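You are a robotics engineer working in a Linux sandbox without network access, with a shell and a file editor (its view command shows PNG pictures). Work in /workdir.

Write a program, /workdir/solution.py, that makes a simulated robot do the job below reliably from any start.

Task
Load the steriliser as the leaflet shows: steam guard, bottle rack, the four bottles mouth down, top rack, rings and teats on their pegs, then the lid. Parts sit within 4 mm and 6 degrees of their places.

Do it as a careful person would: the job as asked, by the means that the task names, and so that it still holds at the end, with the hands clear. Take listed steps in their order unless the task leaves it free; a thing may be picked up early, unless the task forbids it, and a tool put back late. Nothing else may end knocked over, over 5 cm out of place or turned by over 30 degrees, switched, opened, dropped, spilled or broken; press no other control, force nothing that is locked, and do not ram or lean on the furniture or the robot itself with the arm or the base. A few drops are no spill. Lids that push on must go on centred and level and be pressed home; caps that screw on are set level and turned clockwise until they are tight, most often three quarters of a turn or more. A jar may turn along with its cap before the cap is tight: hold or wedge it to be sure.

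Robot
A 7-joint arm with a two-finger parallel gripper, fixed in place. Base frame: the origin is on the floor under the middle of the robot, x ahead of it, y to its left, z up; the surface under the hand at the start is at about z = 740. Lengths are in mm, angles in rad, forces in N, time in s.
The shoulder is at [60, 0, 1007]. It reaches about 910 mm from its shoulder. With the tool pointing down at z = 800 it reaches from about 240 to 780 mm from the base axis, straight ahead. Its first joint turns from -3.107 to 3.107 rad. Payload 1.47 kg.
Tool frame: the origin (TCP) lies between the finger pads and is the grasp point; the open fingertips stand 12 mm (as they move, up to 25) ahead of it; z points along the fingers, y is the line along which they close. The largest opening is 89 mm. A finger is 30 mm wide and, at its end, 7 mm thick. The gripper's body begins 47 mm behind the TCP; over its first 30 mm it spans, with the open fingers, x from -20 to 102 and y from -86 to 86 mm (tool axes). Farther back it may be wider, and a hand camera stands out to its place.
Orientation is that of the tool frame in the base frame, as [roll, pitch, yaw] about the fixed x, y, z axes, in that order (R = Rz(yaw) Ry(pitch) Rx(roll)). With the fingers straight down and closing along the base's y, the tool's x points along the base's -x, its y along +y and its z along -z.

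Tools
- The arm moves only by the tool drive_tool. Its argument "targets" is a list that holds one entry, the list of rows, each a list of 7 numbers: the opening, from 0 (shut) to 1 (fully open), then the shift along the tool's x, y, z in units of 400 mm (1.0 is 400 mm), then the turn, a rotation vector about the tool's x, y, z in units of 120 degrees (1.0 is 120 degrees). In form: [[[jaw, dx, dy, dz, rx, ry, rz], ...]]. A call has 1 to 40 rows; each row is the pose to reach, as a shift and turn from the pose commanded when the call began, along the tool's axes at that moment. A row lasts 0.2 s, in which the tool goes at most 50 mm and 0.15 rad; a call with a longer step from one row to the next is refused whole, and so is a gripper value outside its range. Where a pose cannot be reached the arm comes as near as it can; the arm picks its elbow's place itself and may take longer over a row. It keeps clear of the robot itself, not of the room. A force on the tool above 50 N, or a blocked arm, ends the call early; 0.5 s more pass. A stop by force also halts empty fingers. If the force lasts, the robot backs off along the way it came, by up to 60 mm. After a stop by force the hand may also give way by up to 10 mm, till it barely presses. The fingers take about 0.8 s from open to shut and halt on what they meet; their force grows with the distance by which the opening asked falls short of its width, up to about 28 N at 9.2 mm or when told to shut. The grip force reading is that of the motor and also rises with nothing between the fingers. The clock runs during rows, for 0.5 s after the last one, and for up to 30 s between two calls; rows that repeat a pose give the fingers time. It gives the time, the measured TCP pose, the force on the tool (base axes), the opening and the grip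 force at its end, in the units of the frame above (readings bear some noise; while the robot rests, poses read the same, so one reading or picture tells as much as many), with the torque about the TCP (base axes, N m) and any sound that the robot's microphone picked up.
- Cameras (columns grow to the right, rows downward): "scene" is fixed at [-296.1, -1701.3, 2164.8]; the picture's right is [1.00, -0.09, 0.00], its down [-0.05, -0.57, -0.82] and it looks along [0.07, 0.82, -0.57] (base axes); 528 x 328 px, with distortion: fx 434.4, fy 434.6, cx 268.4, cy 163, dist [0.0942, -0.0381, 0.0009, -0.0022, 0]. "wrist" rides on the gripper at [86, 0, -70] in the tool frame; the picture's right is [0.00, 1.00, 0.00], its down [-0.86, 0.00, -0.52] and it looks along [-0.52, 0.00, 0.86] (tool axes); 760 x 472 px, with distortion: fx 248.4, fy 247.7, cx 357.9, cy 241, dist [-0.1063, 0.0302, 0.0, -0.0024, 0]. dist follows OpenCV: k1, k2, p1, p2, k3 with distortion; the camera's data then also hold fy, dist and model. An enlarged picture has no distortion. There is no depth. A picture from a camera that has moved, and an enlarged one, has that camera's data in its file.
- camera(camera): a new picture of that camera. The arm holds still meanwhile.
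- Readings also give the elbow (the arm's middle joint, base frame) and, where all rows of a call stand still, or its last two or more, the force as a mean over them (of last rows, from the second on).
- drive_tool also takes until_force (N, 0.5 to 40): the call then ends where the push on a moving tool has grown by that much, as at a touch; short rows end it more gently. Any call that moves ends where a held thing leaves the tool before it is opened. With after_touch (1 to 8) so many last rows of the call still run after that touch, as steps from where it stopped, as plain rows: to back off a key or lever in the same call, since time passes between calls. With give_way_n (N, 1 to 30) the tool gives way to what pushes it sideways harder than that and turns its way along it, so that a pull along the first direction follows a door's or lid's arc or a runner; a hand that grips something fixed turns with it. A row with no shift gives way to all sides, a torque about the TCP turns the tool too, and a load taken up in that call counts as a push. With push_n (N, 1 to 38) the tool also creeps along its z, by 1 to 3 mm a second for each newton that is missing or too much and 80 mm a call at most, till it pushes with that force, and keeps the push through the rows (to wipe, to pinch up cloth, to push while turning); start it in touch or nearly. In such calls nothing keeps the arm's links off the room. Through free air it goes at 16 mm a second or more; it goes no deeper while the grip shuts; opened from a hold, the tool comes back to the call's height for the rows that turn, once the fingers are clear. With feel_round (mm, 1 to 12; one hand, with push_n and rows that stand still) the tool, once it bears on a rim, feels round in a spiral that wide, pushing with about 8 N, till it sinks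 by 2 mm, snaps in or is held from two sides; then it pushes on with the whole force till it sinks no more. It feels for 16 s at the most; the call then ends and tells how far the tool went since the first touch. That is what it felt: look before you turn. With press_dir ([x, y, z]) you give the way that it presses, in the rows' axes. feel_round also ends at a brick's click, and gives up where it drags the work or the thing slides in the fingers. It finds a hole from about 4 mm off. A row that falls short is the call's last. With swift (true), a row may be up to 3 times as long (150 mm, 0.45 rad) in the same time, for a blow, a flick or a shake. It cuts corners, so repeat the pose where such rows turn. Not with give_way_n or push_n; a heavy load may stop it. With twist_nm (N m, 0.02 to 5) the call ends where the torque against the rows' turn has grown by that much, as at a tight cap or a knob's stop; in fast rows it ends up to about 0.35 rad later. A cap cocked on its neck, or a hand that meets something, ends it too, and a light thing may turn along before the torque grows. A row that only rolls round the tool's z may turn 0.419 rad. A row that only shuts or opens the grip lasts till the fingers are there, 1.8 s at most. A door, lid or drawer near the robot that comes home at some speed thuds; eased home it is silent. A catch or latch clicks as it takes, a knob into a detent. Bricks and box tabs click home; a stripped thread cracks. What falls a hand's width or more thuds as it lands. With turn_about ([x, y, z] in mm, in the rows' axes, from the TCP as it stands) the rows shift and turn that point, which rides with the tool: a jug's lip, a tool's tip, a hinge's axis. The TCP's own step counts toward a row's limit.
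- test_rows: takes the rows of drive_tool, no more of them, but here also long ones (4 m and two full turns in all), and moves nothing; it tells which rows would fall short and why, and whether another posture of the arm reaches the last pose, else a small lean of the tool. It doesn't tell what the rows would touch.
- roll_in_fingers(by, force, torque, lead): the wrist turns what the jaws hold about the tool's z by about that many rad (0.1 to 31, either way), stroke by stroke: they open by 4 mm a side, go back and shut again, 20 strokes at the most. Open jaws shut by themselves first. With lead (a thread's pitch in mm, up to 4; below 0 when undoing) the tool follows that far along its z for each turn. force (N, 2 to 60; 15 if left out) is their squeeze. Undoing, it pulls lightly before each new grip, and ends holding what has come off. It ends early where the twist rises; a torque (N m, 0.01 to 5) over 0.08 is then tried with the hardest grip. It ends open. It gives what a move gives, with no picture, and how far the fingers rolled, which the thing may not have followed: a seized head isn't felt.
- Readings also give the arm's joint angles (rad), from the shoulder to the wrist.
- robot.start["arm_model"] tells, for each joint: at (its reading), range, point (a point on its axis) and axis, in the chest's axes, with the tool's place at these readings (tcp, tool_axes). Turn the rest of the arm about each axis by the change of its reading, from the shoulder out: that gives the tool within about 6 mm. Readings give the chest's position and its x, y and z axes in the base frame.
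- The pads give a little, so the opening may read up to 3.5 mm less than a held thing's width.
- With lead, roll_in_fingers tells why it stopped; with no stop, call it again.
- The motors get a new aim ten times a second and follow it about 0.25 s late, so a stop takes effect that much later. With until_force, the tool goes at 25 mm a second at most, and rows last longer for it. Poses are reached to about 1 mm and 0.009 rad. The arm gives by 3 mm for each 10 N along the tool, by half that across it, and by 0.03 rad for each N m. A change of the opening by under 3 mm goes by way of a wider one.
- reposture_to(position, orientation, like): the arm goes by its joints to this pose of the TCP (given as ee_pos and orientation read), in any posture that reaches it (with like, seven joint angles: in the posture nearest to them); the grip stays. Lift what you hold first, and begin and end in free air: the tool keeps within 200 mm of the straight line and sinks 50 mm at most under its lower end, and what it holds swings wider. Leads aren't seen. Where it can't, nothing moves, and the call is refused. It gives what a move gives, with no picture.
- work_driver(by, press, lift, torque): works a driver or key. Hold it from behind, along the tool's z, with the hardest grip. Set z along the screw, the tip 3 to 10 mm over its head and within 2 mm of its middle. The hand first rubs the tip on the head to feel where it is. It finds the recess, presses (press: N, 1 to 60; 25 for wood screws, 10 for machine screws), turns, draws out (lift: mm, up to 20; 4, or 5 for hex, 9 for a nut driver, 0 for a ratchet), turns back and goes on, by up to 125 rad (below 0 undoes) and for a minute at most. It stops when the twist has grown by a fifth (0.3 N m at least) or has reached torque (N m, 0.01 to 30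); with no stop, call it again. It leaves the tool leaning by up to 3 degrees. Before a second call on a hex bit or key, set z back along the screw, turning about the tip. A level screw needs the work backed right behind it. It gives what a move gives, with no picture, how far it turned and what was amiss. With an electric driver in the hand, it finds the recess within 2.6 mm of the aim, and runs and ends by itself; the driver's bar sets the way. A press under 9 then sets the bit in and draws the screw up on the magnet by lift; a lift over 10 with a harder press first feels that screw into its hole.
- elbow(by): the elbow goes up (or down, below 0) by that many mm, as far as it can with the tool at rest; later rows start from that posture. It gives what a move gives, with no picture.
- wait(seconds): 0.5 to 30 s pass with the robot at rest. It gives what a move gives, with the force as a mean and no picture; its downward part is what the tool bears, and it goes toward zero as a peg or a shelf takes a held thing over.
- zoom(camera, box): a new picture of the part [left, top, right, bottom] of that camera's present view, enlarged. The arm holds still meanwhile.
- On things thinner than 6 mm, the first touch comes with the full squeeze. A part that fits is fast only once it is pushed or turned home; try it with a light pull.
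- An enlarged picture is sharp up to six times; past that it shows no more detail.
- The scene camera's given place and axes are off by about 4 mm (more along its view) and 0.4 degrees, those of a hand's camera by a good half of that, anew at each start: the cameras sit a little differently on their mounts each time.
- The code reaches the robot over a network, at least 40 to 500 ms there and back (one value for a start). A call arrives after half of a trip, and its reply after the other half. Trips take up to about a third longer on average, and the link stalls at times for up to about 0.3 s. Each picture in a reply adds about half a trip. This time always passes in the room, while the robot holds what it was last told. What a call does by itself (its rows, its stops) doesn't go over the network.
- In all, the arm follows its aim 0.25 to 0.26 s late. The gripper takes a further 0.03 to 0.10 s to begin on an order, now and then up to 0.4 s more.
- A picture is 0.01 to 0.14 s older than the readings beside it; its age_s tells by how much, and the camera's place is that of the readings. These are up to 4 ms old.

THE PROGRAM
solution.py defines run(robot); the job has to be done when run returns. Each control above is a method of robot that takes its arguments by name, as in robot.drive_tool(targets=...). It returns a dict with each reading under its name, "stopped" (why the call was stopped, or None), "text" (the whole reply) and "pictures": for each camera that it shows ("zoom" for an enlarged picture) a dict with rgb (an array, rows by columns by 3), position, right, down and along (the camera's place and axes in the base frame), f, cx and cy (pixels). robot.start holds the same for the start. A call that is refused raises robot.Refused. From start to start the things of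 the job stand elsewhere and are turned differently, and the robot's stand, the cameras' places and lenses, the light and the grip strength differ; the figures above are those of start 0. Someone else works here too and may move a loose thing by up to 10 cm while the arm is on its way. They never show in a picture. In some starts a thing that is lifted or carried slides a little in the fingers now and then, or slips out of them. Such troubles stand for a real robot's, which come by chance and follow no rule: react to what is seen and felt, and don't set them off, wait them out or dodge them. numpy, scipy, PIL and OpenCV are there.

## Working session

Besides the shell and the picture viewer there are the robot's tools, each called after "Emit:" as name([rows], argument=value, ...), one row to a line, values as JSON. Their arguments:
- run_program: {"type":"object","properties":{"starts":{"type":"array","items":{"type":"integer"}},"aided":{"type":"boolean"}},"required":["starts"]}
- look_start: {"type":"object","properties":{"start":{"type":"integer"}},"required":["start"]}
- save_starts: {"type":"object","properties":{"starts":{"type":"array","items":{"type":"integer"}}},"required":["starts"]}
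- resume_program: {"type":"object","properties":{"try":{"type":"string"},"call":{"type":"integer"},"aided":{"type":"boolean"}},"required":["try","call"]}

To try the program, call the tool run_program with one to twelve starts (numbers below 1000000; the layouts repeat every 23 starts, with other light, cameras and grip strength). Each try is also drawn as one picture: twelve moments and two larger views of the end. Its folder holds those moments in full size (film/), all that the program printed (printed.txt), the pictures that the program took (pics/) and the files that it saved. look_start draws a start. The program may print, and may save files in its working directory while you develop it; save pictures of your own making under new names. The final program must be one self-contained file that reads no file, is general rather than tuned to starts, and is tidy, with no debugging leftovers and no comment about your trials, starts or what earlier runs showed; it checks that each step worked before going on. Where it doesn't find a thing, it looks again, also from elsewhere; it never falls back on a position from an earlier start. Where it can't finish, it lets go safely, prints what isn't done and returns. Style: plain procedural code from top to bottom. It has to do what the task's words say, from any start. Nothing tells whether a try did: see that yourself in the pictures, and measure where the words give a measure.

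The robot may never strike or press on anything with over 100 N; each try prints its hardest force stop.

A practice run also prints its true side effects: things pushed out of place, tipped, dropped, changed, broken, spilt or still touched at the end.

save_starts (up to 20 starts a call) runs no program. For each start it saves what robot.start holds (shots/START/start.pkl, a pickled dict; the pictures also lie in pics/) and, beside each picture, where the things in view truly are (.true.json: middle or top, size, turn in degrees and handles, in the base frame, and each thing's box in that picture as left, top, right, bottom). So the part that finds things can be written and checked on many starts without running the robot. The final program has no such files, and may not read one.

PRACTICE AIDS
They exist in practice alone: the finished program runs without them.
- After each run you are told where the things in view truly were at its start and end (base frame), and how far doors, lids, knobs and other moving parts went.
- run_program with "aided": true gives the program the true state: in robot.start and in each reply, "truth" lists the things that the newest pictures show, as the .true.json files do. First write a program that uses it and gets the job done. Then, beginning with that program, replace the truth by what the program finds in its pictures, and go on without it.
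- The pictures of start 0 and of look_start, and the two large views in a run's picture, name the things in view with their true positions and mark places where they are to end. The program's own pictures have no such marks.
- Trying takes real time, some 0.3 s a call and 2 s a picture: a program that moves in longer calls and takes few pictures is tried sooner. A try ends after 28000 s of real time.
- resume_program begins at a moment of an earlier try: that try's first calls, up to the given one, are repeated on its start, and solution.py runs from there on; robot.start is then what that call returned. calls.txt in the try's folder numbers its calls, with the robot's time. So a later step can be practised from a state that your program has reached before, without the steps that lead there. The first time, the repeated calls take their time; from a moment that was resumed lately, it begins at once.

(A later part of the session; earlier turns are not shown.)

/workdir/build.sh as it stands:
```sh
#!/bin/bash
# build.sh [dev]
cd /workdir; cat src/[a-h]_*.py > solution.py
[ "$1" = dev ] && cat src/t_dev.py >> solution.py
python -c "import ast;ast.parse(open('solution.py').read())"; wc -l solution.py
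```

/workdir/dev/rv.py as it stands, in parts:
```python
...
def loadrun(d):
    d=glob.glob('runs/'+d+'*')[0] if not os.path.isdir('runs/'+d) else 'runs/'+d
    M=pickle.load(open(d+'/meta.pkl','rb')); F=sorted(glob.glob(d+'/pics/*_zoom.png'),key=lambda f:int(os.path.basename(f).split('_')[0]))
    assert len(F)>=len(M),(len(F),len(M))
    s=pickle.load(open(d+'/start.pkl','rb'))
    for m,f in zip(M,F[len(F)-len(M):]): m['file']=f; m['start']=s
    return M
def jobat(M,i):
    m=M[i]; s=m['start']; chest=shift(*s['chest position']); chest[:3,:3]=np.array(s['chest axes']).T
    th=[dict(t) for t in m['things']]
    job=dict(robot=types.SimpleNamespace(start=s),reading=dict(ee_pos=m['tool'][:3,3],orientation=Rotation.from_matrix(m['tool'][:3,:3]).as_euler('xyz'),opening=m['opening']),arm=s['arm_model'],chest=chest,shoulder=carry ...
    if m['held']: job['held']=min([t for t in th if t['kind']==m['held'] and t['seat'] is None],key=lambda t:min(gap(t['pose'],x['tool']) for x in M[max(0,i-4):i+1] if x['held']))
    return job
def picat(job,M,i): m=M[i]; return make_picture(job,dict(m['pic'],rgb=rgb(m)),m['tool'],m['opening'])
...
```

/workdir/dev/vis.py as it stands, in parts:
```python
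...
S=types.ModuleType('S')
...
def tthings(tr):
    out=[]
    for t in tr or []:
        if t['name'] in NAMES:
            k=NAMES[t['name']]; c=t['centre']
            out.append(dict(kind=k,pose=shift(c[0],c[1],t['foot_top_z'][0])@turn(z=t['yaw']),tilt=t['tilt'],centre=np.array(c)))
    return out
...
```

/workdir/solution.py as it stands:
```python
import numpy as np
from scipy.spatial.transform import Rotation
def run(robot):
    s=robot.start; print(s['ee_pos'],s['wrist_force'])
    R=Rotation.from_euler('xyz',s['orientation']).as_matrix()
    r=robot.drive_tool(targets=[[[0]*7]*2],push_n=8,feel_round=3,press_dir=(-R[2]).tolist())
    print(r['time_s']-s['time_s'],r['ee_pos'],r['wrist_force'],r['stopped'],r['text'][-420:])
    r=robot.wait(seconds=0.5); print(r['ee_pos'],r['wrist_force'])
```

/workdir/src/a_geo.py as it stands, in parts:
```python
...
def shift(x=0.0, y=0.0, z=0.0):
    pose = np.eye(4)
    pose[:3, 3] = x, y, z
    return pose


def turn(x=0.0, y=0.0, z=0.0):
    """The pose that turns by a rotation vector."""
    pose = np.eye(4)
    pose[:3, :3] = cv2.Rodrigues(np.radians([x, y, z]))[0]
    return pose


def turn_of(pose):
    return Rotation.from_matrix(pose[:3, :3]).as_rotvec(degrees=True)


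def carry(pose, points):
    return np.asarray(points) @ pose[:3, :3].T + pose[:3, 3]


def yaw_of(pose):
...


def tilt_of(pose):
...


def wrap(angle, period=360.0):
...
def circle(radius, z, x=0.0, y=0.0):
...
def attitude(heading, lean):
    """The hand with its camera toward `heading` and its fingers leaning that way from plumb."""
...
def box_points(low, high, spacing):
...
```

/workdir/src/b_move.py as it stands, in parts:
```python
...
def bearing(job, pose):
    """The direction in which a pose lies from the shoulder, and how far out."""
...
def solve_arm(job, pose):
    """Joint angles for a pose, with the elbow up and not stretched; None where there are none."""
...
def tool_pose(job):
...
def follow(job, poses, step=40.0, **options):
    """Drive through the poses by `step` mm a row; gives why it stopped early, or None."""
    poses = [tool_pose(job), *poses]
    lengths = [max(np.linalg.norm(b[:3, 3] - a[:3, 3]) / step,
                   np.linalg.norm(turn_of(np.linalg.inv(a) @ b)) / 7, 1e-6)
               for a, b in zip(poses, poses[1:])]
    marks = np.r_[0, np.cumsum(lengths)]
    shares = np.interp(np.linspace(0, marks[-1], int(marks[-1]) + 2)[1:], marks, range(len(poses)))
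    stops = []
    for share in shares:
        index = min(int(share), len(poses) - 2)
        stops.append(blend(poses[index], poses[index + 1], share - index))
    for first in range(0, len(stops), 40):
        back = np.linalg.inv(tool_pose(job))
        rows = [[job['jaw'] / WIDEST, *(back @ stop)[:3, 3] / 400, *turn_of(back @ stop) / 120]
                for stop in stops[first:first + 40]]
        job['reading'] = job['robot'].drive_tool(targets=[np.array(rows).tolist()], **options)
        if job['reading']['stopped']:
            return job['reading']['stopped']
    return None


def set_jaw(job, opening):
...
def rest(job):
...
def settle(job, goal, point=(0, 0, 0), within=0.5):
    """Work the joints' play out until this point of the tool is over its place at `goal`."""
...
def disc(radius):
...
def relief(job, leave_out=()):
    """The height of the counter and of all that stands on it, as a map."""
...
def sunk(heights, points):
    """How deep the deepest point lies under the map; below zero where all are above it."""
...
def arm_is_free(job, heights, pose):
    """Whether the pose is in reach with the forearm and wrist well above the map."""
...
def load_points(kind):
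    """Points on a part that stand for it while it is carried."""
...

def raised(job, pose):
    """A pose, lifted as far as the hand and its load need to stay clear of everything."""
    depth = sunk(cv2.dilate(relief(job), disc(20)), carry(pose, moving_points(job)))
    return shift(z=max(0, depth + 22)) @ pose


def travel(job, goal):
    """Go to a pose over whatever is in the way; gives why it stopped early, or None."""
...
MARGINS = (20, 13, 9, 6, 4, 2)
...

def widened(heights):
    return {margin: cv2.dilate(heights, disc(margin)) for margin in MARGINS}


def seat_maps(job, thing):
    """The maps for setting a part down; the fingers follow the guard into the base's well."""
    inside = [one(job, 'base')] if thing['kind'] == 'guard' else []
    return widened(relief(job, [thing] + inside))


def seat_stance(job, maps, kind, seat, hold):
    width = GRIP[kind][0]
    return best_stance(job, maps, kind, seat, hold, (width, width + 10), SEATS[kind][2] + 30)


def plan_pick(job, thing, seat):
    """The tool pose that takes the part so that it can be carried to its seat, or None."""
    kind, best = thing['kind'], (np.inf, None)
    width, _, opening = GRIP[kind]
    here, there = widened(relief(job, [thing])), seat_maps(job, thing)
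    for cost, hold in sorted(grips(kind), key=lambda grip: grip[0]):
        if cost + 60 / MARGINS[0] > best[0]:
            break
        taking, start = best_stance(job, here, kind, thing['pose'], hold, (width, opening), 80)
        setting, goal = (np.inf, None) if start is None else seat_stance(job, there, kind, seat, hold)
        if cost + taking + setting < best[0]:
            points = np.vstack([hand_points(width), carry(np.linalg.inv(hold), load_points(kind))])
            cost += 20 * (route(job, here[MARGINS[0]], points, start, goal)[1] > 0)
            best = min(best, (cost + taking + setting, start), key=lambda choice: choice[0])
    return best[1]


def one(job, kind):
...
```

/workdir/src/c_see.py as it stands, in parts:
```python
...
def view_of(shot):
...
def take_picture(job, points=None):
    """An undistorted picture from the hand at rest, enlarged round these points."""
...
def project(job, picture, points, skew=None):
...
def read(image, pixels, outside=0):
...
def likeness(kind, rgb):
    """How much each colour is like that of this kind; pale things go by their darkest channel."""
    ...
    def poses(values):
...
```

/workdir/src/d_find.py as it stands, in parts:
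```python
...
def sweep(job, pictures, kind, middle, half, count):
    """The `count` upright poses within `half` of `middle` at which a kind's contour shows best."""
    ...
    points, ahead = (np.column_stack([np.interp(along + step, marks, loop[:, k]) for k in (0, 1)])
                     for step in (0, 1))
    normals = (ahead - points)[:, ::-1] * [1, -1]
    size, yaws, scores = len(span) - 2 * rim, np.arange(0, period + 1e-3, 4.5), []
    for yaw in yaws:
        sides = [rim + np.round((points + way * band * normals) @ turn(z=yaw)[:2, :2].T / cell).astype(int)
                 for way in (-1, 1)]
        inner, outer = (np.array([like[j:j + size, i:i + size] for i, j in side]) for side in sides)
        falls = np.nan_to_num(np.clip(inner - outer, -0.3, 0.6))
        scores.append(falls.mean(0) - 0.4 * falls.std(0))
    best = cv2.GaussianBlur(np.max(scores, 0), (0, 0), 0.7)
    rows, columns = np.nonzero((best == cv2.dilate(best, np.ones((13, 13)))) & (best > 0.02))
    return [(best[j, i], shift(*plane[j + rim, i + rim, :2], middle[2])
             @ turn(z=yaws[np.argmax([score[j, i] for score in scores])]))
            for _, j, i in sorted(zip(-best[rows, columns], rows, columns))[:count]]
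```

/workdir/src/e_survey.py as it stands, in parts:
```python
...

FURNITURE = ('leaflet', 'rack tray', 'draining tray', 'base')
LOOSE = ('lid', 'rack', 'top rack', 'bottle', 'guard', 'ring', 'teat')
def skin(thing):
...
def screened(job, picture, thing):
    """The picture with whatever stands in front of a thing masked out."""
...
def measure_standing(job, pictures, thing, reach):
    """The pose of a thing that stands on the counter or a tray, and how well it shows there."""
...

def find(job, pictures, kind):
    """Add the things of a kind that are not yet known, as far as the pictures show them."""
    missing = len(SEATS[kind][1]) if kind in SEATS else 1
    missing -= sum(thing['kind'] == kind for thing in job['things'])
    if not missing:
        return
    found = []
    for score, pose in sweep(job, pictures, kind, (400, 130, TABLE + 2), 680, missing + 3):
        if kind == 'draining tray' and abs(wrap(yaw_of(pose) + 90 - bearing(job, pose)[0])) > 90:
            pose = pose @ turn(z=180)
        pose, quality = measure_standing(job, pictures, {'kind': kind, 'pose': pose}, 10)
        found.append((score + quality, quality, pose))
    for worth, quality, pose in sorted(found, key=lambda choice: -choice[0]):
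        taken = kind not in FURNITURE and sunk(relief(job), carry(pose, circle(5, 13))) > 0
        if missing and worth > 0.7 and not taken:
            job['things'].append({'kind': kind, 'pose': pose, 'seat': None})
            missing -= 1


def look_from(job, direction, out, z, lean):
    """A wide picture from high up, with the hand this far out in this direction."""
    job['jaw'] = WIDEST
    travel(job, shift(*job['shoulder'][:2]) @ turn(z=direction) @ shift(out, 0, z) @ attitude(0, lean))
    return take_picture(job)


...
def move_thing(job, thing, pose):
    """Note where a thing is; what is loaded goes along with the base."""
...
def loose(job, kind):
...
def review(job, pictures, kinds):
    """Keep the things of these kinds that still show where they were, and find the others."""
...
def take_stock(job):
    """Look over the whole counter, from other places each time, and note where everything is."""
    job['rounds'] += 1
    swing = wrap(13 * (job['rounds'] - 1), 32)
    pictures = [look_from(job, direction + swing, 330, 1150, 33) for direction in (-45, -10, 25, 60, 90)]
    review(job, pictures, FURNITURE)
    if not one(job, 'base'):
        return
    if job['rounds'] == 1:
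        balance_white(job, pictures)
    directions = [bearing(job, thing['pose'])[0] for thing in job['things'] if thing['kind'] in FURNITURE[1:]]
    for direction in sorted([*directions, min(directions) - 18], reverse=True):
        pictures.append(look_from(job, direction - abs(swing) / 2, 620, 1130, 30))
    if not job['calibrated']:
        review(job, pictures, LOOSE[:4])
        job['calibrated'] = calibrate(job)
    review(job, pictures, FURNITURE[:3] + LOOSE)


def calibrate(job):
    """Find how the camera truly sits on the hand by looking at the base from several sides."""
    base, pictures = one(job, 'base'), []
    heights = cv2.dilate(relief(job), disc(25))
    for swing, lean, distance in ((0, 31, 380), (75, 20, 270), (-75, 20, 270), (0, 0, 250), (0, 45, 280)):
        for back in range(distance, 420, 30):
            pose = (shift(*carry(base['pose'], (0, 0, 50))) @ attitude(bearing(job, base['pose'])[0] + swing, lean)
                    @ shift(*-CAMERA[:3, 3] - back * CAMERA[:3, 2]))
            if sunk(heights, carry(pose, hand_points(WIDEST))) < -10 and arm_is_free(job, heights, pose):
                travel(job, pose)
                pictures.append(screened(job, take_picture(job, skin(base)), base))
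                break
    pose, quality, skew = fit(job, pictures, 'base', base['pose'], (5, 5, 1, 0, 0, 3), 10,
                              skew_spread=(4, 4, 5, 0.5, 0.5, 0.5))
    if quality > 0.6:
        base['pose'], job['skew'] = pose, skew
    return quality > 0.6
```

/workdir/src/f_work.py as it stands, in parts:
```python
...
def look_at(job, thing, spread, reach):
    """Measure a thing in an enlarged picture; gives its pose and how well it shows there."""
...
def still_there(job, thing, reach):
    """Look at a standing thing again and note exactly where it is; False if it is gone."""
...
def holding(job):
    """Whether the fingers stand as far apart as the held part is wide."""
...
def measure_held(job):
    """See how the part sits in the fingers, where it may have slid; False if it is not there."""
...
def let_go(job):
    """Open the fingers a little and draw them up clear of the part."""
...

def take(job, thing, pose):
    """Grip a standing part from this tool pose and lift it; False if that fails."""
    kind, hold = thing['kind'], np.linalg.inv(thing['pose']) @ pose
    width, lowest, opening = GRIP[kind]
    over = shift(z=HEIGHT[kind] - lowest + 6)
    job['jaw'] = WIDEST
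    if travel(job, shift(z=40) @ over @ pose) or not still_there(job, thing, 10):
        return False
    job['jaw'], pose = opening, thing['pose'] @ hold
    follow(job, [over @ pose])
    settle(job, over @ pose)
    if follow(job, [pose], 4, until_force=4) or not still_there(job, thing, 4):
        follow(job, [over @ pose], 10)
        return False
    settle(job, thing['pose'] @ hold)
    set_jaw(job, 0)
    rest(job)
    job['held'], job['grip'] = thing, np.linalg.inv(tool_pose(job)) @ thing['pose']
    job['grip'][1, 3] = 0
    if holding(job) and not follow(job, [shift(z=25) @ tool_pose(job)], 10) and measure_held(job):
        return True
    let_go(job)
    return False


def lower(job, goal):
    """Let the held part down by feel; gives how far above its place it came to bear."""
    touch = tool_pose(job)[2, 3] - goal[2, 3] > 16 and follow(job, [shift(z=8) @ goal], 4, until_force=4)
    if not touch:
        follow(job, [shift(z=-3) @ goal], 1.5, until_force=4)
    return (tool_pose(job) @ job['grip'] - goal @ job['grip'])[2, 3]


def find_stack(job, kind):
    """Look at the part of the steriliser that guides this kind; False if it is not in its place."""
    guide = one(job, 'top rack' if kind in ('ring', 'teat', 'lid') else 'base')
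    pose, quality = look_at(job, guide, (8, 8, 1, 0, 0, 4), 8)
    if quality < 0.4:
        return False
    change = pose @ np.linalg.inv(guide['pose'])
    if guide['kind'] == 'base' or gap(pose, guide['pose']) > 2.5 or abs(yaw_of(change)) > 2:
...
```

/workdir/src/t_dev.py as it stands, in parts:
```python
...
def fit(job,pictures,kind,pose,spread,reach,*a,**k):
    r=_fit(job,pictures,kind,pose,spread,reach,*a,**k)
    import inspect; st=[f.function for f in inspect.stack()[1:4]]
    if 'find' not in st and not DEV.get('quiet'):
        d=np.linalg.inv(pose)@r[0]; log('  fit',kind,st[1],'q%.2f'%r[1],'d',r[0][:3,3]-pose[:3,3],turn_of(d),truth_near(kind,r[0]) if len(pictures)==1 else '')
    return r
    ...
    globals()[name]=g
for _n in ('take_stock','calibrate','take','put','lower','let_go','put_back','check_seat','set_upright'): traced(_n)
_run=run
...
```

Emit:
resume_program(try="011_start11", call=304)

```text
start 11: the program ran to its end; ended at 386 s after 2 calls; force stops 0; side effects: steam upper is still touched; picture: runs/012_start11/film.png
truly, at the start (base frame, mm): steriliser base middle [483.0, 84.0, 769.0], turned -89.0 degrees; steam guard middle [522.0, 334.0, 753.0], turned -125.0 degrees; bottle rack middle [373.0, 308.0, 817.0], turned -88.0 degrees; top rack middle [367.0, 484.0, 761.0], turned -88.0 degrees; steriliser lid middle [552.0, 477.0, 848.0], turned -88.0 degrees; washed bottle middle [633.0, -14.0, 796.0], turned 127.0 degrees; washed ring middle [274.0, -230.0, 750.0], turned -82.0 degrees; washed teat middle [323.0, 150.0, 758.0], turned -71.0 degrees; washed bottle middle [410.0, -185.0, 800.0], turned 123.0 degrees; washed ring middle [653.0, -201.0, 750.0], turned -20.0 degrees; washed teat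 middle [329.0, 25.0, 758.0], turned 64.0 degrees; washed bottle middle [371.0, -329.0, 800.0], turned -169.0 degrees; washed ring middle [461.0, -445.0, 750.0], turned 178.0 degrees; washed teat middle [273.0, -164.0, 758.0], turned 29.0 degrees; washed bottle middle [290.0, -327.0, 796.0], turned -154.0 degrees; washed ring middle [719.0, -294.0, 750.0], turned 150.0 degrees
truly, at the end (base frame, mm): steriliser base middle [483.0, 84.0, 769.0], turned -89.0 degrees; bottle rack middle [484.0, 85.0, 863.0], turned -89.0 degrees; top rack middle [484.0, 84.0, 929.0], turned -179.0 degrees; steriliser lid middle [552.0, 477.0, 848.0], turned -88.0 degrees; washed bottle middle [525.0, 128.0, 851.0], turned 170.0 degrees; washed ring middle [274.0, -230.0, 750.0], turned -82.0 degrees; washed bottle middle [443.0, 126.0, 851.0], turned 143.0 degrees; washed ring middle [653.0, -201.0, 750.0], turned -20.0 degrees; washed bottle middle [443.0, 42.0, 851.0], turned -78.0 degrees; washed ring middle [461.0, -445.0, 750.0], turned 178.0 degrees; washed teat middle [273.0, -164.0, 758.0], turned 29.0 degrees; washed bottle middle [527.0, 42.0, 851.0], turned -105.0 degrees; washed ring middle [719.0, -294.0, 750.0], turned 150.0 degrees; washed teat middle [644.0, -96.0, 758.0], turned -148.0 degrees; steriliser leaflet middle [810.0, -8.0, 873.0], turned -87.0 degrees; draining tray middle [450.0, -220.0, 772.0], turned -90.0 degrees
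[486.6, 85.2, 967.2] [0.0, -0.7, -0.1]
3.6999999999999886 [484.2, 84.4, 944.6] [0.9, -1.2, 0.2] stopped in row 2: it sank and bears again, or is held from two sides; the commanded pose is now the measured one t angles: [-1.714, 0.246, 1.977, 2.201, -0.264, 1.063, 0.389]
elbow: [99.9, -57.3, 1295.1]
joints allow a turn about the tool's z of: [2.793, -4.014]
the tool went since the first touch: [-1.9, -1.1, -21.7]
chest position: [-0.0, -0.2, 1007.1]
chest axes: [[1.0, 0.0, 0.0], [0.0, 1.0, 0.0], [0.0, 0.0, 1.0]]
stopped in row 2: it sank and bears again, or is held from two sides; the commanded pose is now the measured one
[484.2, 84.4, 944.6] [-0.6, 0.2, 0.0]
```

```bash
cd /workdir && export OMP_NUM_THREADS=1; python - <<'EOF'
import sys; sys.path.insert(0,'dev')
from rv import *
for d in ('011_start11','011_start8','010_start5'):
    M=loadrun(d); print(d,' '.join('%.1f'%m['joints'][2] for m in M[8:112:2]))
M=loadrun('011_start11')
for i in (25,26,56,57):
    job=jobat(M,i); r=one(job,'rack'); print(i,r['pose'][:3,3],turn_of(r['pose']@turn(z=-yaw_of(r['pose']))),carry(r['pose'],(0,0,143)),one(job,'base')['pose'][:3,3],M[i]['tool'][:3,3])
print(np.array([m['joints'] for m in M[26:44]]))
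EOF
```

```text
011_start11 -0.3 -0.5 0.3 2.2 2.3 2.3 2.6 2.5 2.2 2.2 2.1 2.6 1.8 1.8 2.3 1.9 1.8 1.8 2.2 2.3 2.2 2.6 2.6 2.0 2.4 2.0 2.0 2.4 2.0 2.7 2.9 1.9 1.7 2.6 2.6 2.1 2.4 2.0 2.0 2.4 2.0 2.7 2.8 2.2 1.8 2.6 2.7 2.9 2.1 1.8 2.6 2.7
011_start8 -0.3 -0.0 0.0 2.5 2.5 2.5 2.4 2.4 2.3 2.2 2.3 2.4 2.0 1.8 2.3 1.5 1.6 1.2 1.1 1.2 1.8 2.6 2.6 2.1 1.9 1.9 2.3 2.4 2.4 1.3 2.0 2.0 2.4 1.9 2.0 2.4 2.6 2.5 2.5 2.2 2.2 2.3 2.2 2.2 2.3 2.2 2.1 2.1 1.9 1.3 2.3 2.5
010_start5 -0.2 0.2 0.1 0.1 0.1 0.5 0.7 0.7 0.2 -0.3 -0.3 0.1 0.1 -0.1 0.3 0.3 0.1 0.1 0.4 0.4 0.2 0.5 0.4 0.6 0.6 0.2 0.3 0.1 0.3 0.3 0.1 0.1 0.4 0.4 0.1 0.4 0.4 0.2 0.2 0.5 0.5 0.3 0.6 0.6 0.1 0.1 0.3 0.3 -0.1 0.2 0.2 0.1
25 [484.07  83.36 790.89] [-0.05 -0.08  0.  ] [483.88  83.5  933.89] [482.76  83.42 739.86] [ 484.2   83.6 1035.7]
26 [484.14  84.23 791.74] [-0.03  0.97 -0.  ] [486.55  84.31 934.72] [482.76  83.42 739.86] [ 412.1 -185.9  923.5]
56 [484.6   83.47 790.84] [-0.03  0.97 -0.  ] [487.01  83.56 933.82] [483.22  82.66 738.96] [378.1  81.2 999.4]
57 [484.59  84.42 791.79] [-0.03  0.97 -0.  ] [487.    84.51 934.77] [483.21  83.62 739.91] [486.8  84.3 979.3]
[[-2.63  0.33  2.19  2.36 -0.31  0.99  0.28]
 [-2.5   0.15  2.01  2.47 -0.19  0.75  0.18]
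 [-2.58  0.23  2.11  2.44 -0.26  0.84  0.24]
 [-2.26  0.27  2.63  2.19 -0.14  1.2   0.64]
 [-2.24  0.24  2.6   2.23 -0.13  1.14  0.62]
 [-2.22  0.41  2.65  2.31 -0.33  1.08  0.79]
 [-2.6   0.03  1.8   2.17 -0.03  0.97 -0.05]
 [-2.79 -0.29  1.95  2.25  0.37  0.81 -0.36]
 [-2.69 -0.22  1.84  2.24  0.28  0.86 -0.29]
 [-2.14  0.41  2.35  2.23 -0.3   1.24 -0.48]
 [-2.13  0.42  2.34  2.29 -0.33  1.17 -0.47]
 [-2.18  0.59  2.37  2.33 -0.34  1.13 -0.47]
 [-2.8   0.51  1.95  2.34 -0.54  1.07  0.41]
 [-2.62  0.41  1.67  2.43 -0.57  0.84  0.42]
 [-2.71  0.44  1.79  2.41 -0.55  0.91  0.41]
 [-1.77  0.    1.86  1.96 -0.    1.2   0.19]
 [-1.77 -0.05  1.84  2.    0.04  1.14  0.15]
 [-1.89  0.32  2.1   2.12 -0.38  1.05  0.48]]
```

```bash
cd /workdir && export OMP_NUM_THREADS=1; grep " p9[6-9] " runs/011_start8/log.txt | grep "fit\|lower" | cut -c1-125; grep " p1[6-9] \| p2[0-2] " runs/011_start12/log.txt | grep "fit\|< lower" | cut -c1-125;  python dev/rv.py 011_start8:97,99,105:teat 011_start12:16,18,21:guard
```

```text
 678 #545 p96    fit teat still_there q0.98 d [-0.2  0.4 -0.5] [0. 0. 0.] true[ 0.3 -0.1  0.3] tilt 0
 683 #550 p97    fit teat take q1.00 d [-0.2  0.  -0.2] [ 0.2 -0.9  0. ] true[1.5 0.2 1.3] tilt 1
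 688 #553 p98    fit top rack find_stack q0.72 d [-0.  -0.2 -0.4] [ 0.  -0.  -0.1] true[ 0.  -0.2  0.1] tilt 0
 691 #556 p99    fit teat put q1.00 d [ 0.4 -0.2  4. ] [-0.5 -0.1 -0. ] true[1.4 0.3 0.2] tilt 1
 692 #557 p99  > lower 
 695 #558 p99  < lower -0.803088081311671 F [0.3, 0.2, -0.1] op 11.9
 118 #65  p16    fit guard take q1.00 d [ 0.  -0.4  0.2] [-0.6 -0.1 -0. ] true[ 0.4 -0.1  0. ] tilt 0
 123 #68  p17    fit base find_stack q0.96 d [-0.1  0.3 -0.1] [ 0.  0. -0.] true[ 0.1 -0.4  3.9] tilt 0
 125 #71  p18    fit guard put q1.00 d [-0.1  0.  -2.4] [0.2 0.1 0. ] true[-0.1  0.4 -0.1] tilt 0
 132 #78  p18  < lower 20.88579652318913 F [0.0, -0.5, -0.8] op 13.5
 134 #81  p19    fit guard put q1.00 d [-0.  0. -0.] [-0.1 -0.1  0. ] true[-0.1 -0.3  0.3] tilt 0
 136 #84  p20    fit base find_stack q0.97 d [ 0.2 -0.1  0. ] [0. 0. 0.] true[-0.1 -0.3  3.9] tilt 0
 139 #87  p21    fit guard put q1.00 d [ 0.  -0.1 -4.1] [-0.2  0.1  0. ] true[-0.2  0.4 -0.5] tilt 0
 148 #95  p21  < lower 0.30134586189228685 F [0.1, -0.4, 0.4] op 13.5
 154 #100 p22    fit guard check_seat q1.00 d [-0.1 -0.2  0.4] [-0.  -0.1 -0. ] true[ 0.4  0.6 -1.1] tilt 0
```

View /workdir/view/a.png

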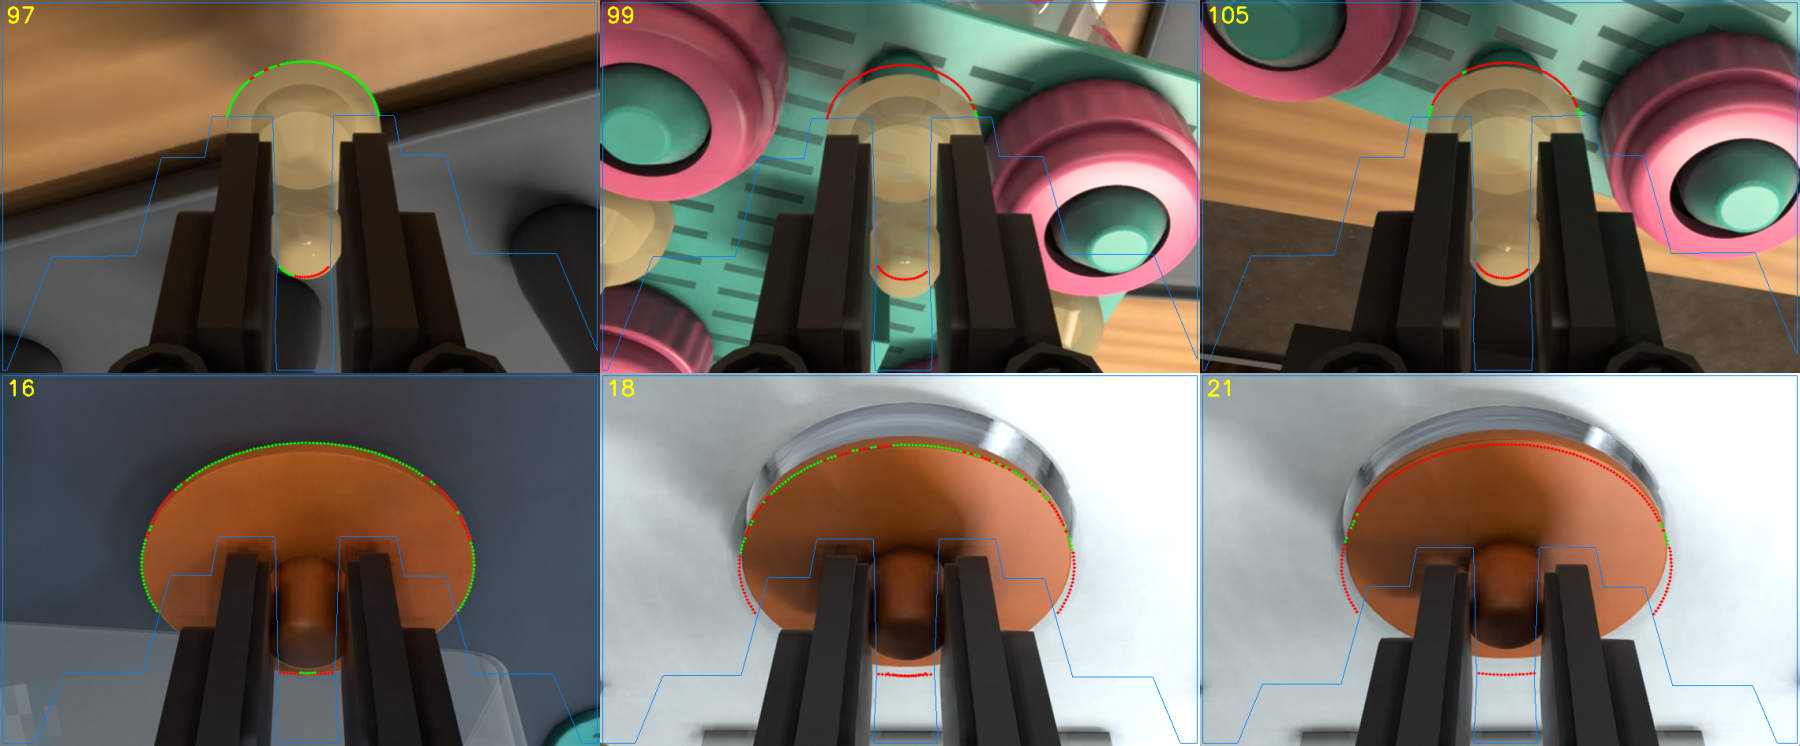

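```bash
cd /workdir && python - <<'EOF'
p='src/b_move.py'; s=open(p).read()
s=s.replace("""            return job['reading']['stopped']
    return None
""","""            return job['reading']['stopped']
    return 'fell short' if np.linalg.norm(tool_pose(job)[:3, 3] - poses[-1][:3, 3]) > 8 else None
""")
s=s.replace('''def raised(job, pose):''','''def station(job, direction, out, z, lean):
    """The pose of the hand this far out from the shoulder, with its camera outward."""
    return shift(*job['shoulder'][:2]) @ turn(z=direction) @ shift(out, 0, z) @ attitude(0, lean)


def straighten_arm(job):
    """High over the counter, go back to the posture that `solve_arm` reckons with."""
    pose = tool_pose(job)
    follow(job, [shift(z=max(0, 1130 - pose[2, 3])) @ pose])
    pose = station(job, bearing(job, pose)[0], 400, 1150, 25)
    job['reading'] = job['robot'].reposture_to(
        position=pose[:3, 3].tolist(), like=solve_arm(job, pose).tolist(),
        orientation=Rotation.from_matrix(pose[:3, :3]).as_euler('xyz').tolist())


def keep_posture(job):
    if abs(job['reading']['joint angles'][2]) > 0.5:
        straighten_arm(job)


def raised(job, pose):''')
old=s[s.index("def seat_maps("):s.index("def seat_stance(")]
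new='''def maps_round(job, thing, place):
    """The maps for holding a part at a place; the fingers follow the guard into the base's well."""
    inside = thing['kind'] == 'guard' and gap(place, one(job, 'base')['pose']) < 15
    heights = relief(job, [thing, one(job, 'base')] if inside else [thing])
    return {margin: cv2.dilate(heights, disc(margin)) for margin in MARGINS}


'''
s=s.replace(old,new)
s=s.replace('''def widened(heights):
    return {margin: cv2.dilate(heights, disc(margin)) for margin in MARGINS}


''','')
s=s.replace("here, there = widened(relief(job, [thing])), seat_maps(job, thing)","here, there = maps_round(job, thing, thing['pose']), maps_round(job, thing, seat)")
open(p,'w').write(s)

p='src/e_survey.py'; s=open(p).read()
s=s.replace("""    travel(job, shift(*job['shoulder'][:2]) @ turn(z=direction) @ shift(out, 0, z) @ attitude(0, lean))
""","""    keep_posture(job)
    travel(job, station(job, direction, out, z, lean))
""")
s=s.replace('''def find(job, pictures, kind):''','''def post_shows(job, pictures, pose):
    """How plainly the tall post that tells the bottle rack from the top rack stands at a pose."""
    points = carry(pose, [(0, 0, z) for z in range(90, 140, 5)])
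    pixels = [project(job, picture, points)[None] for picture in pictures]
    colours = np.vstack([read(picture['rgb'], spots)[read(picture['clear'], spots) > 0]
                         for picture, spots in zip(pictures, pixels)])
    return likeness('rack', colours / job['cast']).sum() / max(len(colours), 1)


def find(job, pictures, kind):''')
s=s.replace("""        found.append((score + quality, quality, pose))
    for worth, quality, pose in sorted(found, key=lambda choice: -choice[0]):
        taken = kind not in FURNITURE and sunk(relief(job), carry(pose, circle(5, 13))) > 0
""","""        if score + quality > 0.7:
            found.append((score + quality + (2 * post_shows(job, pictures, pose) if kind == 'rack' else 0), pose))
    trays = [thing for thing in job['things'] if thing['kind'] in TRAYS]
    for _, pose in sorted(found, key=lambda choice: -choice[0]):
        taken = kind not in FURNITURE and sunk(relief(job, trays), carry(pose, circle(5, 5))) > 0
""")
s=s.replace("if missing and worth > 0.7 and not taken:","if missing and not taken:")
s=s.replace("""                travel(job, pose)
                pictures.append(screened""","""                keep_posture(job)
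                travel(job, pose)
                pictures.append(screened""")
open(p,'w').write(s)

p='src/f_work.py'; s=open(p).read()
old=s[s.index("def take("):]
new='''def take(job, thing, pose):
    """Grip a standing part from this tool pose and lift it; False if that fails."""
    kind, hold = thing['kind'], np.linalg.inv(thing['pose']) @ pose
    _, lowest, opening = GRIP[kind]
    over = shift(z=HEIGHT[kind] - lowest + 8)
    job['jaw'] = WIDEST
    if travel(job, shift(z=40) @ over @ pose) or not still_there(job, thing, 10):
        return False
    job['jaw'] = opening
    if travel_down(job, over @ thing['pose'] @ hold) or not still_there(job, thing, 6):
        return False
    settle(job, over @ thing['pose'] @ hold)
    if follow(job, [thing['pose'] @ hold], 4, until_force=4) or not still_there(job, thing, 4):
        follow(job, [over @ tool_pose(job)], 10)
        return False
    settle(job, thing['pose'] @ hold)
    set_jaw(job, 0)
    rest(job)
    job['held'], job['grip'] = thing, np.linalg.inv(tool_pose(job)) @ thing['pose']
    job['grip'][1, 3] = 0
    lift = shift(z=max(25, sunk(relief(job), carry(thing['pose'], load_points(kind))) + 12))
    if holding(job) and not follow(job, [lift @ tool_pose(job)], 10) and measure_held(job):
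        return True
    let_go(job)
    return False


def travel_down(job, goal):
    return follow(job, [goal], 20)


def height_over(job, place):
    return (tool_pose(job) @ job['grip'])[2, 3] - place[2, 3]


def lower(job, place):
    """Let the held part down by feel until it bears, to just under this place at most."""
    goal = place @ np.linalg.inv(job['grip'])
    touch = height_over(job, place) > 16 and follow(job, [shift(z=8) @ goal], 4, until_force=4)
    if not touch:
        follow(job, [shift(z=-3) @ goal], 1.5, until_force=4)
    return height_over(job, place)


def feel_in(job):
    """Let the held part feel its way off a rim and down."""
    down = -tool_pose(job)[2, :3]
    job['reading'] = job['robot'].drive_tool(targets=[[[0.0] * 7] * 2], push_n=8, feel_round=3,
                                             press_dir=down.tolist())
    rest(job)


def find_stack(job, kind):
    """Look at the part of the steriliser that guides this kind; False if it is not in its place."""
    guide = one(job, 'top rack' if kind in ('ring', 'teat') else 'base')
    pose, quality = look_at(job, guide, (8, 8, 0.3, 0, 0, 4), 8)
    if quality < 0.4:
        return False
    change = pose @ np.linalg.inv(guide['pose'])
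    if guide['kind'] == 'base' or gap(pose, guide['pose']) > 2.5 or abs(yaw_of(change)) > 2:
        move_thing(job, one(job, 'base'), change @ one(job, 'base')['pose'])
    guide['pose'] = pose
    return True


def lookout(job, kind, goal):
    """A pose over a seat from which the camera sees past the held part to the steriliser."""
    above = shift(z=SEATS[kind][2] + 30) @ goal
    asides = [(-40, 170), (-40, -170), (-110, 0)] if kind in SQUARE else []
    views = [raised(job, shift(*carry(turn(z=yaw_of(goal)), (x, y, 0))) @ above) for x, y in asides]
    return min((view for view in views if arm_is_free(job, relief(job), view)),
               key=lambda view: gap(view, tool_pose(job)), default=above)


def put(job, thing, seat):
    """Carry the held part to its seat and set it in; False if it does not get there."""
    kind = thing['kind']
    bearer, entry = one(job, SEATS[kind][0]), SEATS[kind][2]
    for attempt in range(3):
        place = bearer['pose'] @ seat
        goal = seat_stance(job, maps_round(job, thing, place), kind, place, np.linalg.inv(job['grip']))[1]
        if goal is None:
            return False
        place = np.linalg.inv(bearer['pose']) @ goal @ job['grip']
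        if kind != 'lid' and (travel(job, lookout(job, kind, goal)) or not find_stack(job, kind)):
            return False
        place = bearer['pose'] @ place
        if travel(job, shift(z=entry + 12) @ place @ np.linalg.inv(job['grip'])) or not measure_held(job):
            return False
        goal = shift(z=entry + 4) @ place @ np.linalg.inv(job['grip'])
        follow(job, [goal], 10)
        settle(job, goal, job['grip'][:3, 3], 0.4)
        if 2 < lower(job, place) < 26 and holding(job) and kind in ('guard', *SQUARE):
            feel_in(job)
        if not holding(job):
            return False
        if height_over(job, place) < 2:
            return True
        follow(job, [shift(z=entry + 12 - height_over(job, place)) @ tool_pose(job)], 10)
        if not measure_held(job):
            return False
    return False


def put_back(job, thing, place):
    """Stand the held part where it was taken from."""
    hold = np.linalg.inv(job['grip'])
    goal = seat_stance(job, maps_round(job, thing, place), thing['kind'], place, hold)[1]
    goal = place @ hold if goal is None else goal
    if not travel(job, raised(job, goal)):
        lower(job, goal @ job['grip'])


def check_seat(job, thing, seat):
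    """Whether a part that was let go sits in its seat; None if it does not show near there."""
    kind, place = thing['kind'], one(job, SEATS[thing['kind']][0])['pose'] @ seat
    view = (shift(*carry(thing['pose'], (0, 0, HEIGHT[kind]))) @ attitude(yaw_of(tool_pose(job)), 31 if kind == 'guard' else 10)
            @ shift(*-CAMERA[:3, 3] - 200 * CAMERA[:3, 2]))
    if solve_arm(job, raised(job, view)) is not None:
        travel(job, raised(job, view))
    picture, spin = screened(job, take_picture(job, skin(thing)), thing), 2 if kind in SQUARE else 0
    level = shift(*thing['pose'][:2, 3], place[2, 3]) @ turn(z=yaw_of(thing['pose']))
    level, quality, _ = fit(job, [picture], kind, level, (4, 4, 0, 0, 0, spin), 6)
    tilted, better, _ = fit(job, [picture], kind, thing['pose'], (4, 4, 3, 3, 3, spin), 6)
    if max(quality, better) < 0.35:
        return None
    thing['pose'] = tilted if better > quality + 0.1 else level
    miss = np.linalg.inv(place) @ thing['pose']
    return np.linalg.norm(miss[:3, 3]) < 3.5 and tilt_of(miss) < 4 and (not spin or abs(wrap(yaw_of(miss), 90)) < 4)


def load(job, kind, seat):
    """Bring one part of a kind to this seat; False if the counter needs another look."""
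    choices = loose(job, kind)
    for attempt in range(3):
        place = one(job, SEATS[kind][0])['pose'] @ seat
        plans = ((thing, plan_pick(job, thing, place)) for thing in choices)
        thing, pose = next((plan for plan in plans if plan[1] is not None), (None, None))
        if thing is None:
            return False
        keep_posture(job)
        origin = thing['pose']
        if not take(job, thing, pose):
            return False
        arrived = put(job, thing, seat)
        if not arrived and holding(job):
            put_back(job, thing, origin)
        let_go(job)
        seated = check_seat(job, thing, seat) if arrived else None
        if seated is None:
            return False
        if seated:
            thing['seat'] = seat
            return True
        choices = [thing]
    return False


def all_known(job):
    return len(job['things']) == len(FURNITURE) + sum(len(seats) for _, seats, _ in SEATS.values())


def run(robot):
    start = robot.start
    chest = shift(*start['chest position'])
    chest[:3, :3] = np.array(start['chest axes']).T
    job = {'robot': robot, 'reading': start, 'arm': start['arm_model'], 'chest': chest,
           'shoulder': carry(chest, start['arm_model']['point'][0]), 'jaw': WIDEST, 'held': None,
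           'grip': None, 'things': [], 'skew': np.eye(4), 'cast': np.ones(3), 'rounds': 0, 'calibrated': False}
    job['mount'] = np.linalg.inv(tool_pose(job)) @ view_of(start['pictures']['wrist'])
    job['mounts'] = [job['mount']]
    straighten_arm(job)
    for _ in range(3):
        take_stock(job)
        if all_known(job):
            break
    for kind, (_, seats, _) in SEATS.items():
        for seat in seats:
            for attempt in range(3):
                if load(job, kind, seat):
                    break
                take_stock(job)
            else:
                print('Not done:', kind)
                return
'''
s=s.replace(old,new)
open(p,'w').write(s)
p='src/t_dev.py'; s=open(p).read()
s=s.replace("'set_upright')","'set_upright','feel_in','straighten_arm')")
s=s.replace("    if 'find' not in st and not DEV.get('quiet'):","    if 'find' not in st and not (st[0]=='measure_held' and r[1]<0.6 and np.linalg.norm(pose[:3,3]-(pictures[0]['tool']@job['grip'])[:3,3])>3):")
open(p,'w').write(s)
EOF
export OMP_NUM_THREADS=1; cat > dev/tsurvey.py <<'EOF'
from rv import *
import time
_fit=S.fit
for d in sys.argv[1:]:
    M=loadrun(d); job=jobat(M,14); job['things']=[]; job['held']=None; P=[picat(job,M,i) for i in range(9)]
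    T=[]
    for m in M[:14]:
        for t in tthings(m['truth']):
            if not any(u['kind']==t['kind'] and gap(u['pose'],t['pose'])<10 for u in T): T.append(t)
    t0=time.time(); review(job,P[:5],FURNITURE); review(job,P,LOOSE); out=[]
    for t in T:
        e=min([gap(t['pose'],u['pose']) for u in job['things'] if u['kind']==t['kind']],default=999)
        if e>2.5: out.append('%s %s %.0f'%(t['kind'],t['centre'],e))
    print(d,len(job['things']),len(T),out,'post %.2f %.2f'%tuple(post_shows(job,P,one(job,k)['pose']) for k in ('rack','top rack')),'%.0fs'%(time.time()-t0))
EOF
python dev/tsurvey.py 010_start{3,5,6,7} 011_start{8,9,10,11,12,13}; ./build.sh dev
```

```text
010_start3 20 17 ['teat [429. 481. 758.] 4', 'teat [753.  38. 758.] 4'] post 1.00 0.48 30s
010_start5 20 16 [] post 1.00 0.33 31s
010_start6 20 17 ['teat [164. 360. 758.] 3'] post 1.00 0.39 27s
010_start7 20 17 ['teat [539. -86. 758.] 3', 'teat [786.  12. 758.] 3'] post 1.00 0.58 29s
011_start8 20 17 ['teat [ 455. -346.  758.] 3'] post 1.00 0.31 27s
011_start9 20 17 ['teat [ 476. -469.  758.] 3'] post 1.00 0.51 26s
011_start10 20 16 [] post 1.00 0.58 28s
011_start11 20 16 ['ring [ 274. -230.  750.] 3', 'teat [329.  25. 758.] 4'] post 1.00 0.52 33s
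1192 solution.pyTraceback (most recent call last):
  File "/workdir/dev/tsurvey.py", line 14, in <module>
    print(d,len(job['things']),len(T),out,'post %.2f %.2f'%tuple(post_shows(job,P,one(job,k)['pose']) for k in ('rack','top rack')),'%.0fs'%(time.time()-t0))
                                                           ~~~~~^^^^^^^^^^^^^^^^^^^^^^^^^^^^^^^^^^^^^^^^^^^^^^^^^^^^^^^^^^^^^^^^^^^
  File "/workdir/dev/tsurvey.py", line 14, in <genexpr>
    print(d,len(job['things']),len(T),out,'post %.2f %.2f'%tuple(post_shows(job,P,one(job,k)['pose']) for k in ('rack','top rack')),'%.0fs'%(time.time()-t0))
                                                                                  ~~~~~~~~~~^^^^^^^^
TypeError: 'NoneType' object is not subscriptable
```

```bash
cd /workdir && export OMP_NUM_THREADS=1; python - <<'EOF'
import sys; sys.path.insert(0,'dev')
from rv import *
import cProfile,pstats
M=loadrun('011_start12'); job=jobat(M,14); job['things']=[]; job['held']=None; P=[picat(job,M,i) for i in range(9)]
pr=cProfile.Profile(); pr.enable()
review(job,P[:5],FURNITURE); review(job,P,LOOSE)
pr.disable(); pstats.Stats(pr).sort_stats('tottime').print_stats(7)
for t in job['things']: print(t['kind'],t['pose'][:3,3].round(),end='; ')
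job['things']=job['things'][:5]
for sc,p in sweep(job,P,'rack',(400,130,742),680,4):
    pose,q=measure_standing(job,P,dict(kind='rack',pose=p),10); print(sc,q,pose[:3,3],post_shows(job,P,pose))
EOF
```

```text
         1231379 function calls in 28.962 seconds

   Ordered by: internal time
   List reduced from 201 to 7 due to restriction <7>

   ncalls  tottime  percall  cumtime  percall filename:lineno(function)
    28995    3.149    0.000    3.149    0.000 {method 'reduce' of 'numpy.ufunc' objects}
    19910    2.494    0.000    2.502    0.000 core:527(project)
    66560    2.302    0.000    2.302    0.000 {built-in method numpy.array}
       11    2.144    0.195   20.071    1.825 core:693(sweep)
     6883    1.932    0.000    1.932    0.000 {remap}


leaflet [331. 192. 740.]; rack tray [566. 377. 740.]; draining tray [ 551. -220.  740.]; base [683.  78. 740.]; lid [653. 451. 744.]; rack [468. 464. 744.]; bottle [ 514. -109.  744.]; bottle [ 792. -335.  740.]; bottle [ 631. -439.  740.]; bottle [115. 283. 740.]; guard [635. 307. 744.]; ring [ 722. -194.  740.]; ring [ 382. -215.  740.]; ring [708. -74. 740.]; teat [ 444. -200.  744.]; teat [ 545. -427.  740.]; teat [371. -70. 740.]; teat [ 446. -326.  744.]; 0.5608527 0.8350515463917526 [467.86 463.85 744.  ] 0.38101724650065105
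0.53830403 0.9528985507246377 [468.19 287.61 744.  ] 0.9967442515980113
0.13606633 0.37992831541218636 [467.78 327.9  744.  ] 0.7189258129882813
0.1345253 0.36619718309859156 [467.97 391.1  744.  ] 0.7066212768554688
```

```bash
cd /workdir && python - <<'EOF'
p='src/d_find.py'; s=open(p).read()
s=s.replace("""        falls = np.nan_to_num(np.clip(inner - outer, -0.3, 0.6))
""","""        falls = np.clip(inner - outer, -0.3, 0.6)
        falls[np.isnan(falls)] = 0
""")
open(p,'w').write(s)
p='src/e_survey.py'; s=open(p).read()
s=s.replace("FURNITURE = ('leaflet', 'rack tray', 'draining tray', 'base')","FURNITURE = ('rack tray', 'draining tray', 'base', 'leaflet')")
s=s.replace("""        if kind == 'draining tray' and abs(wrap(yaw_of(pose) + 90 - bearing(job, pose)[0])) > 90:
            pose = pose @ turn(z=180)
""","""        facing = abs(wrap(yaw_of(pose) + 90 - bearing(job, pose)[0])) < 90
        if kind == 'leaflet' and not facing:
            continue
        if kind == 'draining tray' and not facing:
            pose = pose @ turn(z=180)
""")
s=s.replace("""        taken = kind not in FURNITURE and sunk(relief(job, trays), carry(pose, circle(5, 5))) > 0
""","""        room = box_points((-190, 20, 2), (190, 140, 2), 20) if kind == 'leaflet' else circle(5, 5)
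        taken = sunk(relief(job, trays if kind in LOOSE else ()), carry(pose, room)) > 0
""")
s=s.replace("review(job, pictures, FURNITURE)\n","review(job, pictures, FURNITURE[:3])\n")
s=s.replace("if thing['kind'] in FURNITURE[1:]]","if thing['kind'] in FURNITURE[:3]]")
s=s.replace("review(job, pictures, LOOSE[:4])","review(job, pictures, ('leaflet', *LOOSE[:4]))")
s=s.replace("review(job, pictures, FURNITURE[:3] + LOOSE)","review(job, pictures, (*TRAYS, 'leaflet', *LOOSE))")
open(p,'w').write(s)
p='dev/tsurvey.py'; s=open(p).read()
s=s.replace("review(job,P[:5],FURNITURE); review(job,P,LOOSE)","review(job,P[:5],FURNITURE[:3]); review(job,P,('leaflet',*LOOSE))")
s=s.replace("if e>2.5","if e>4.5")
s=s.replace("    print(d,","    L=[t for m in M for t in m['truth'] or [] if 'leaflet' in t['name']]; lf=one(job,'leaflet')\n    print(d,lf and (carry(lf['pose'],(0,102,0))[:2].round(),round(yaw_of(lf['pose']))),L and (L[0]['centre'][:2],L[0]['yaw']),")
open(p,'w').write(s)
EOF
export OMP_NUM_THREADS=1; (python dev/tsurvey.py 010_start{3,5,6,7} 011_start8 & python dev/tsurvey.py 011_start{9,10,11,12,13}; wait)
```

```text
010_start3 (array([661., 563.]), -46) ([655.0, 558.0], -47.0) 20 17 [] post 1.00 0.48 28s
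010_start5 (array([860., 144.]), -97) [] 20 16 [] post 1.00 0.33 25s
010_start6 (array([656., 613.]), -45) [] 20 17 [] post 1.00 0.39 21s
010_start7 (array([701., 517.]), -49) [] 20 17 [] post 1.00 0.58 21s
011_start8 (array([907.,  46.]), -90) [] 20 17 [] post 1.00 0.31 22s
011_start9 (array([846.,  33.]), -95) ([839.0, 35.0], -96.0) 20 17 [] post 1.00 0.51 28s
011_start10 (array([717., 568.]), -43) [] 20 16 [] post 1.00 0.58 23s
011_start11 (array([821.,  -7.]), -87) [] 20 16 [] post 1.00 0.52 21s
011_start12 (array([913.,  -9.]), -90) [] 20 16 [] post 1.00 0.38 24s
011_start13 (array([640., 613.]), -45) [] 20 17 [] post 1.00 0.39 23s
```

```bash
cd /workdir && ./build.sh dev
```

```text
1197 solution.py
```

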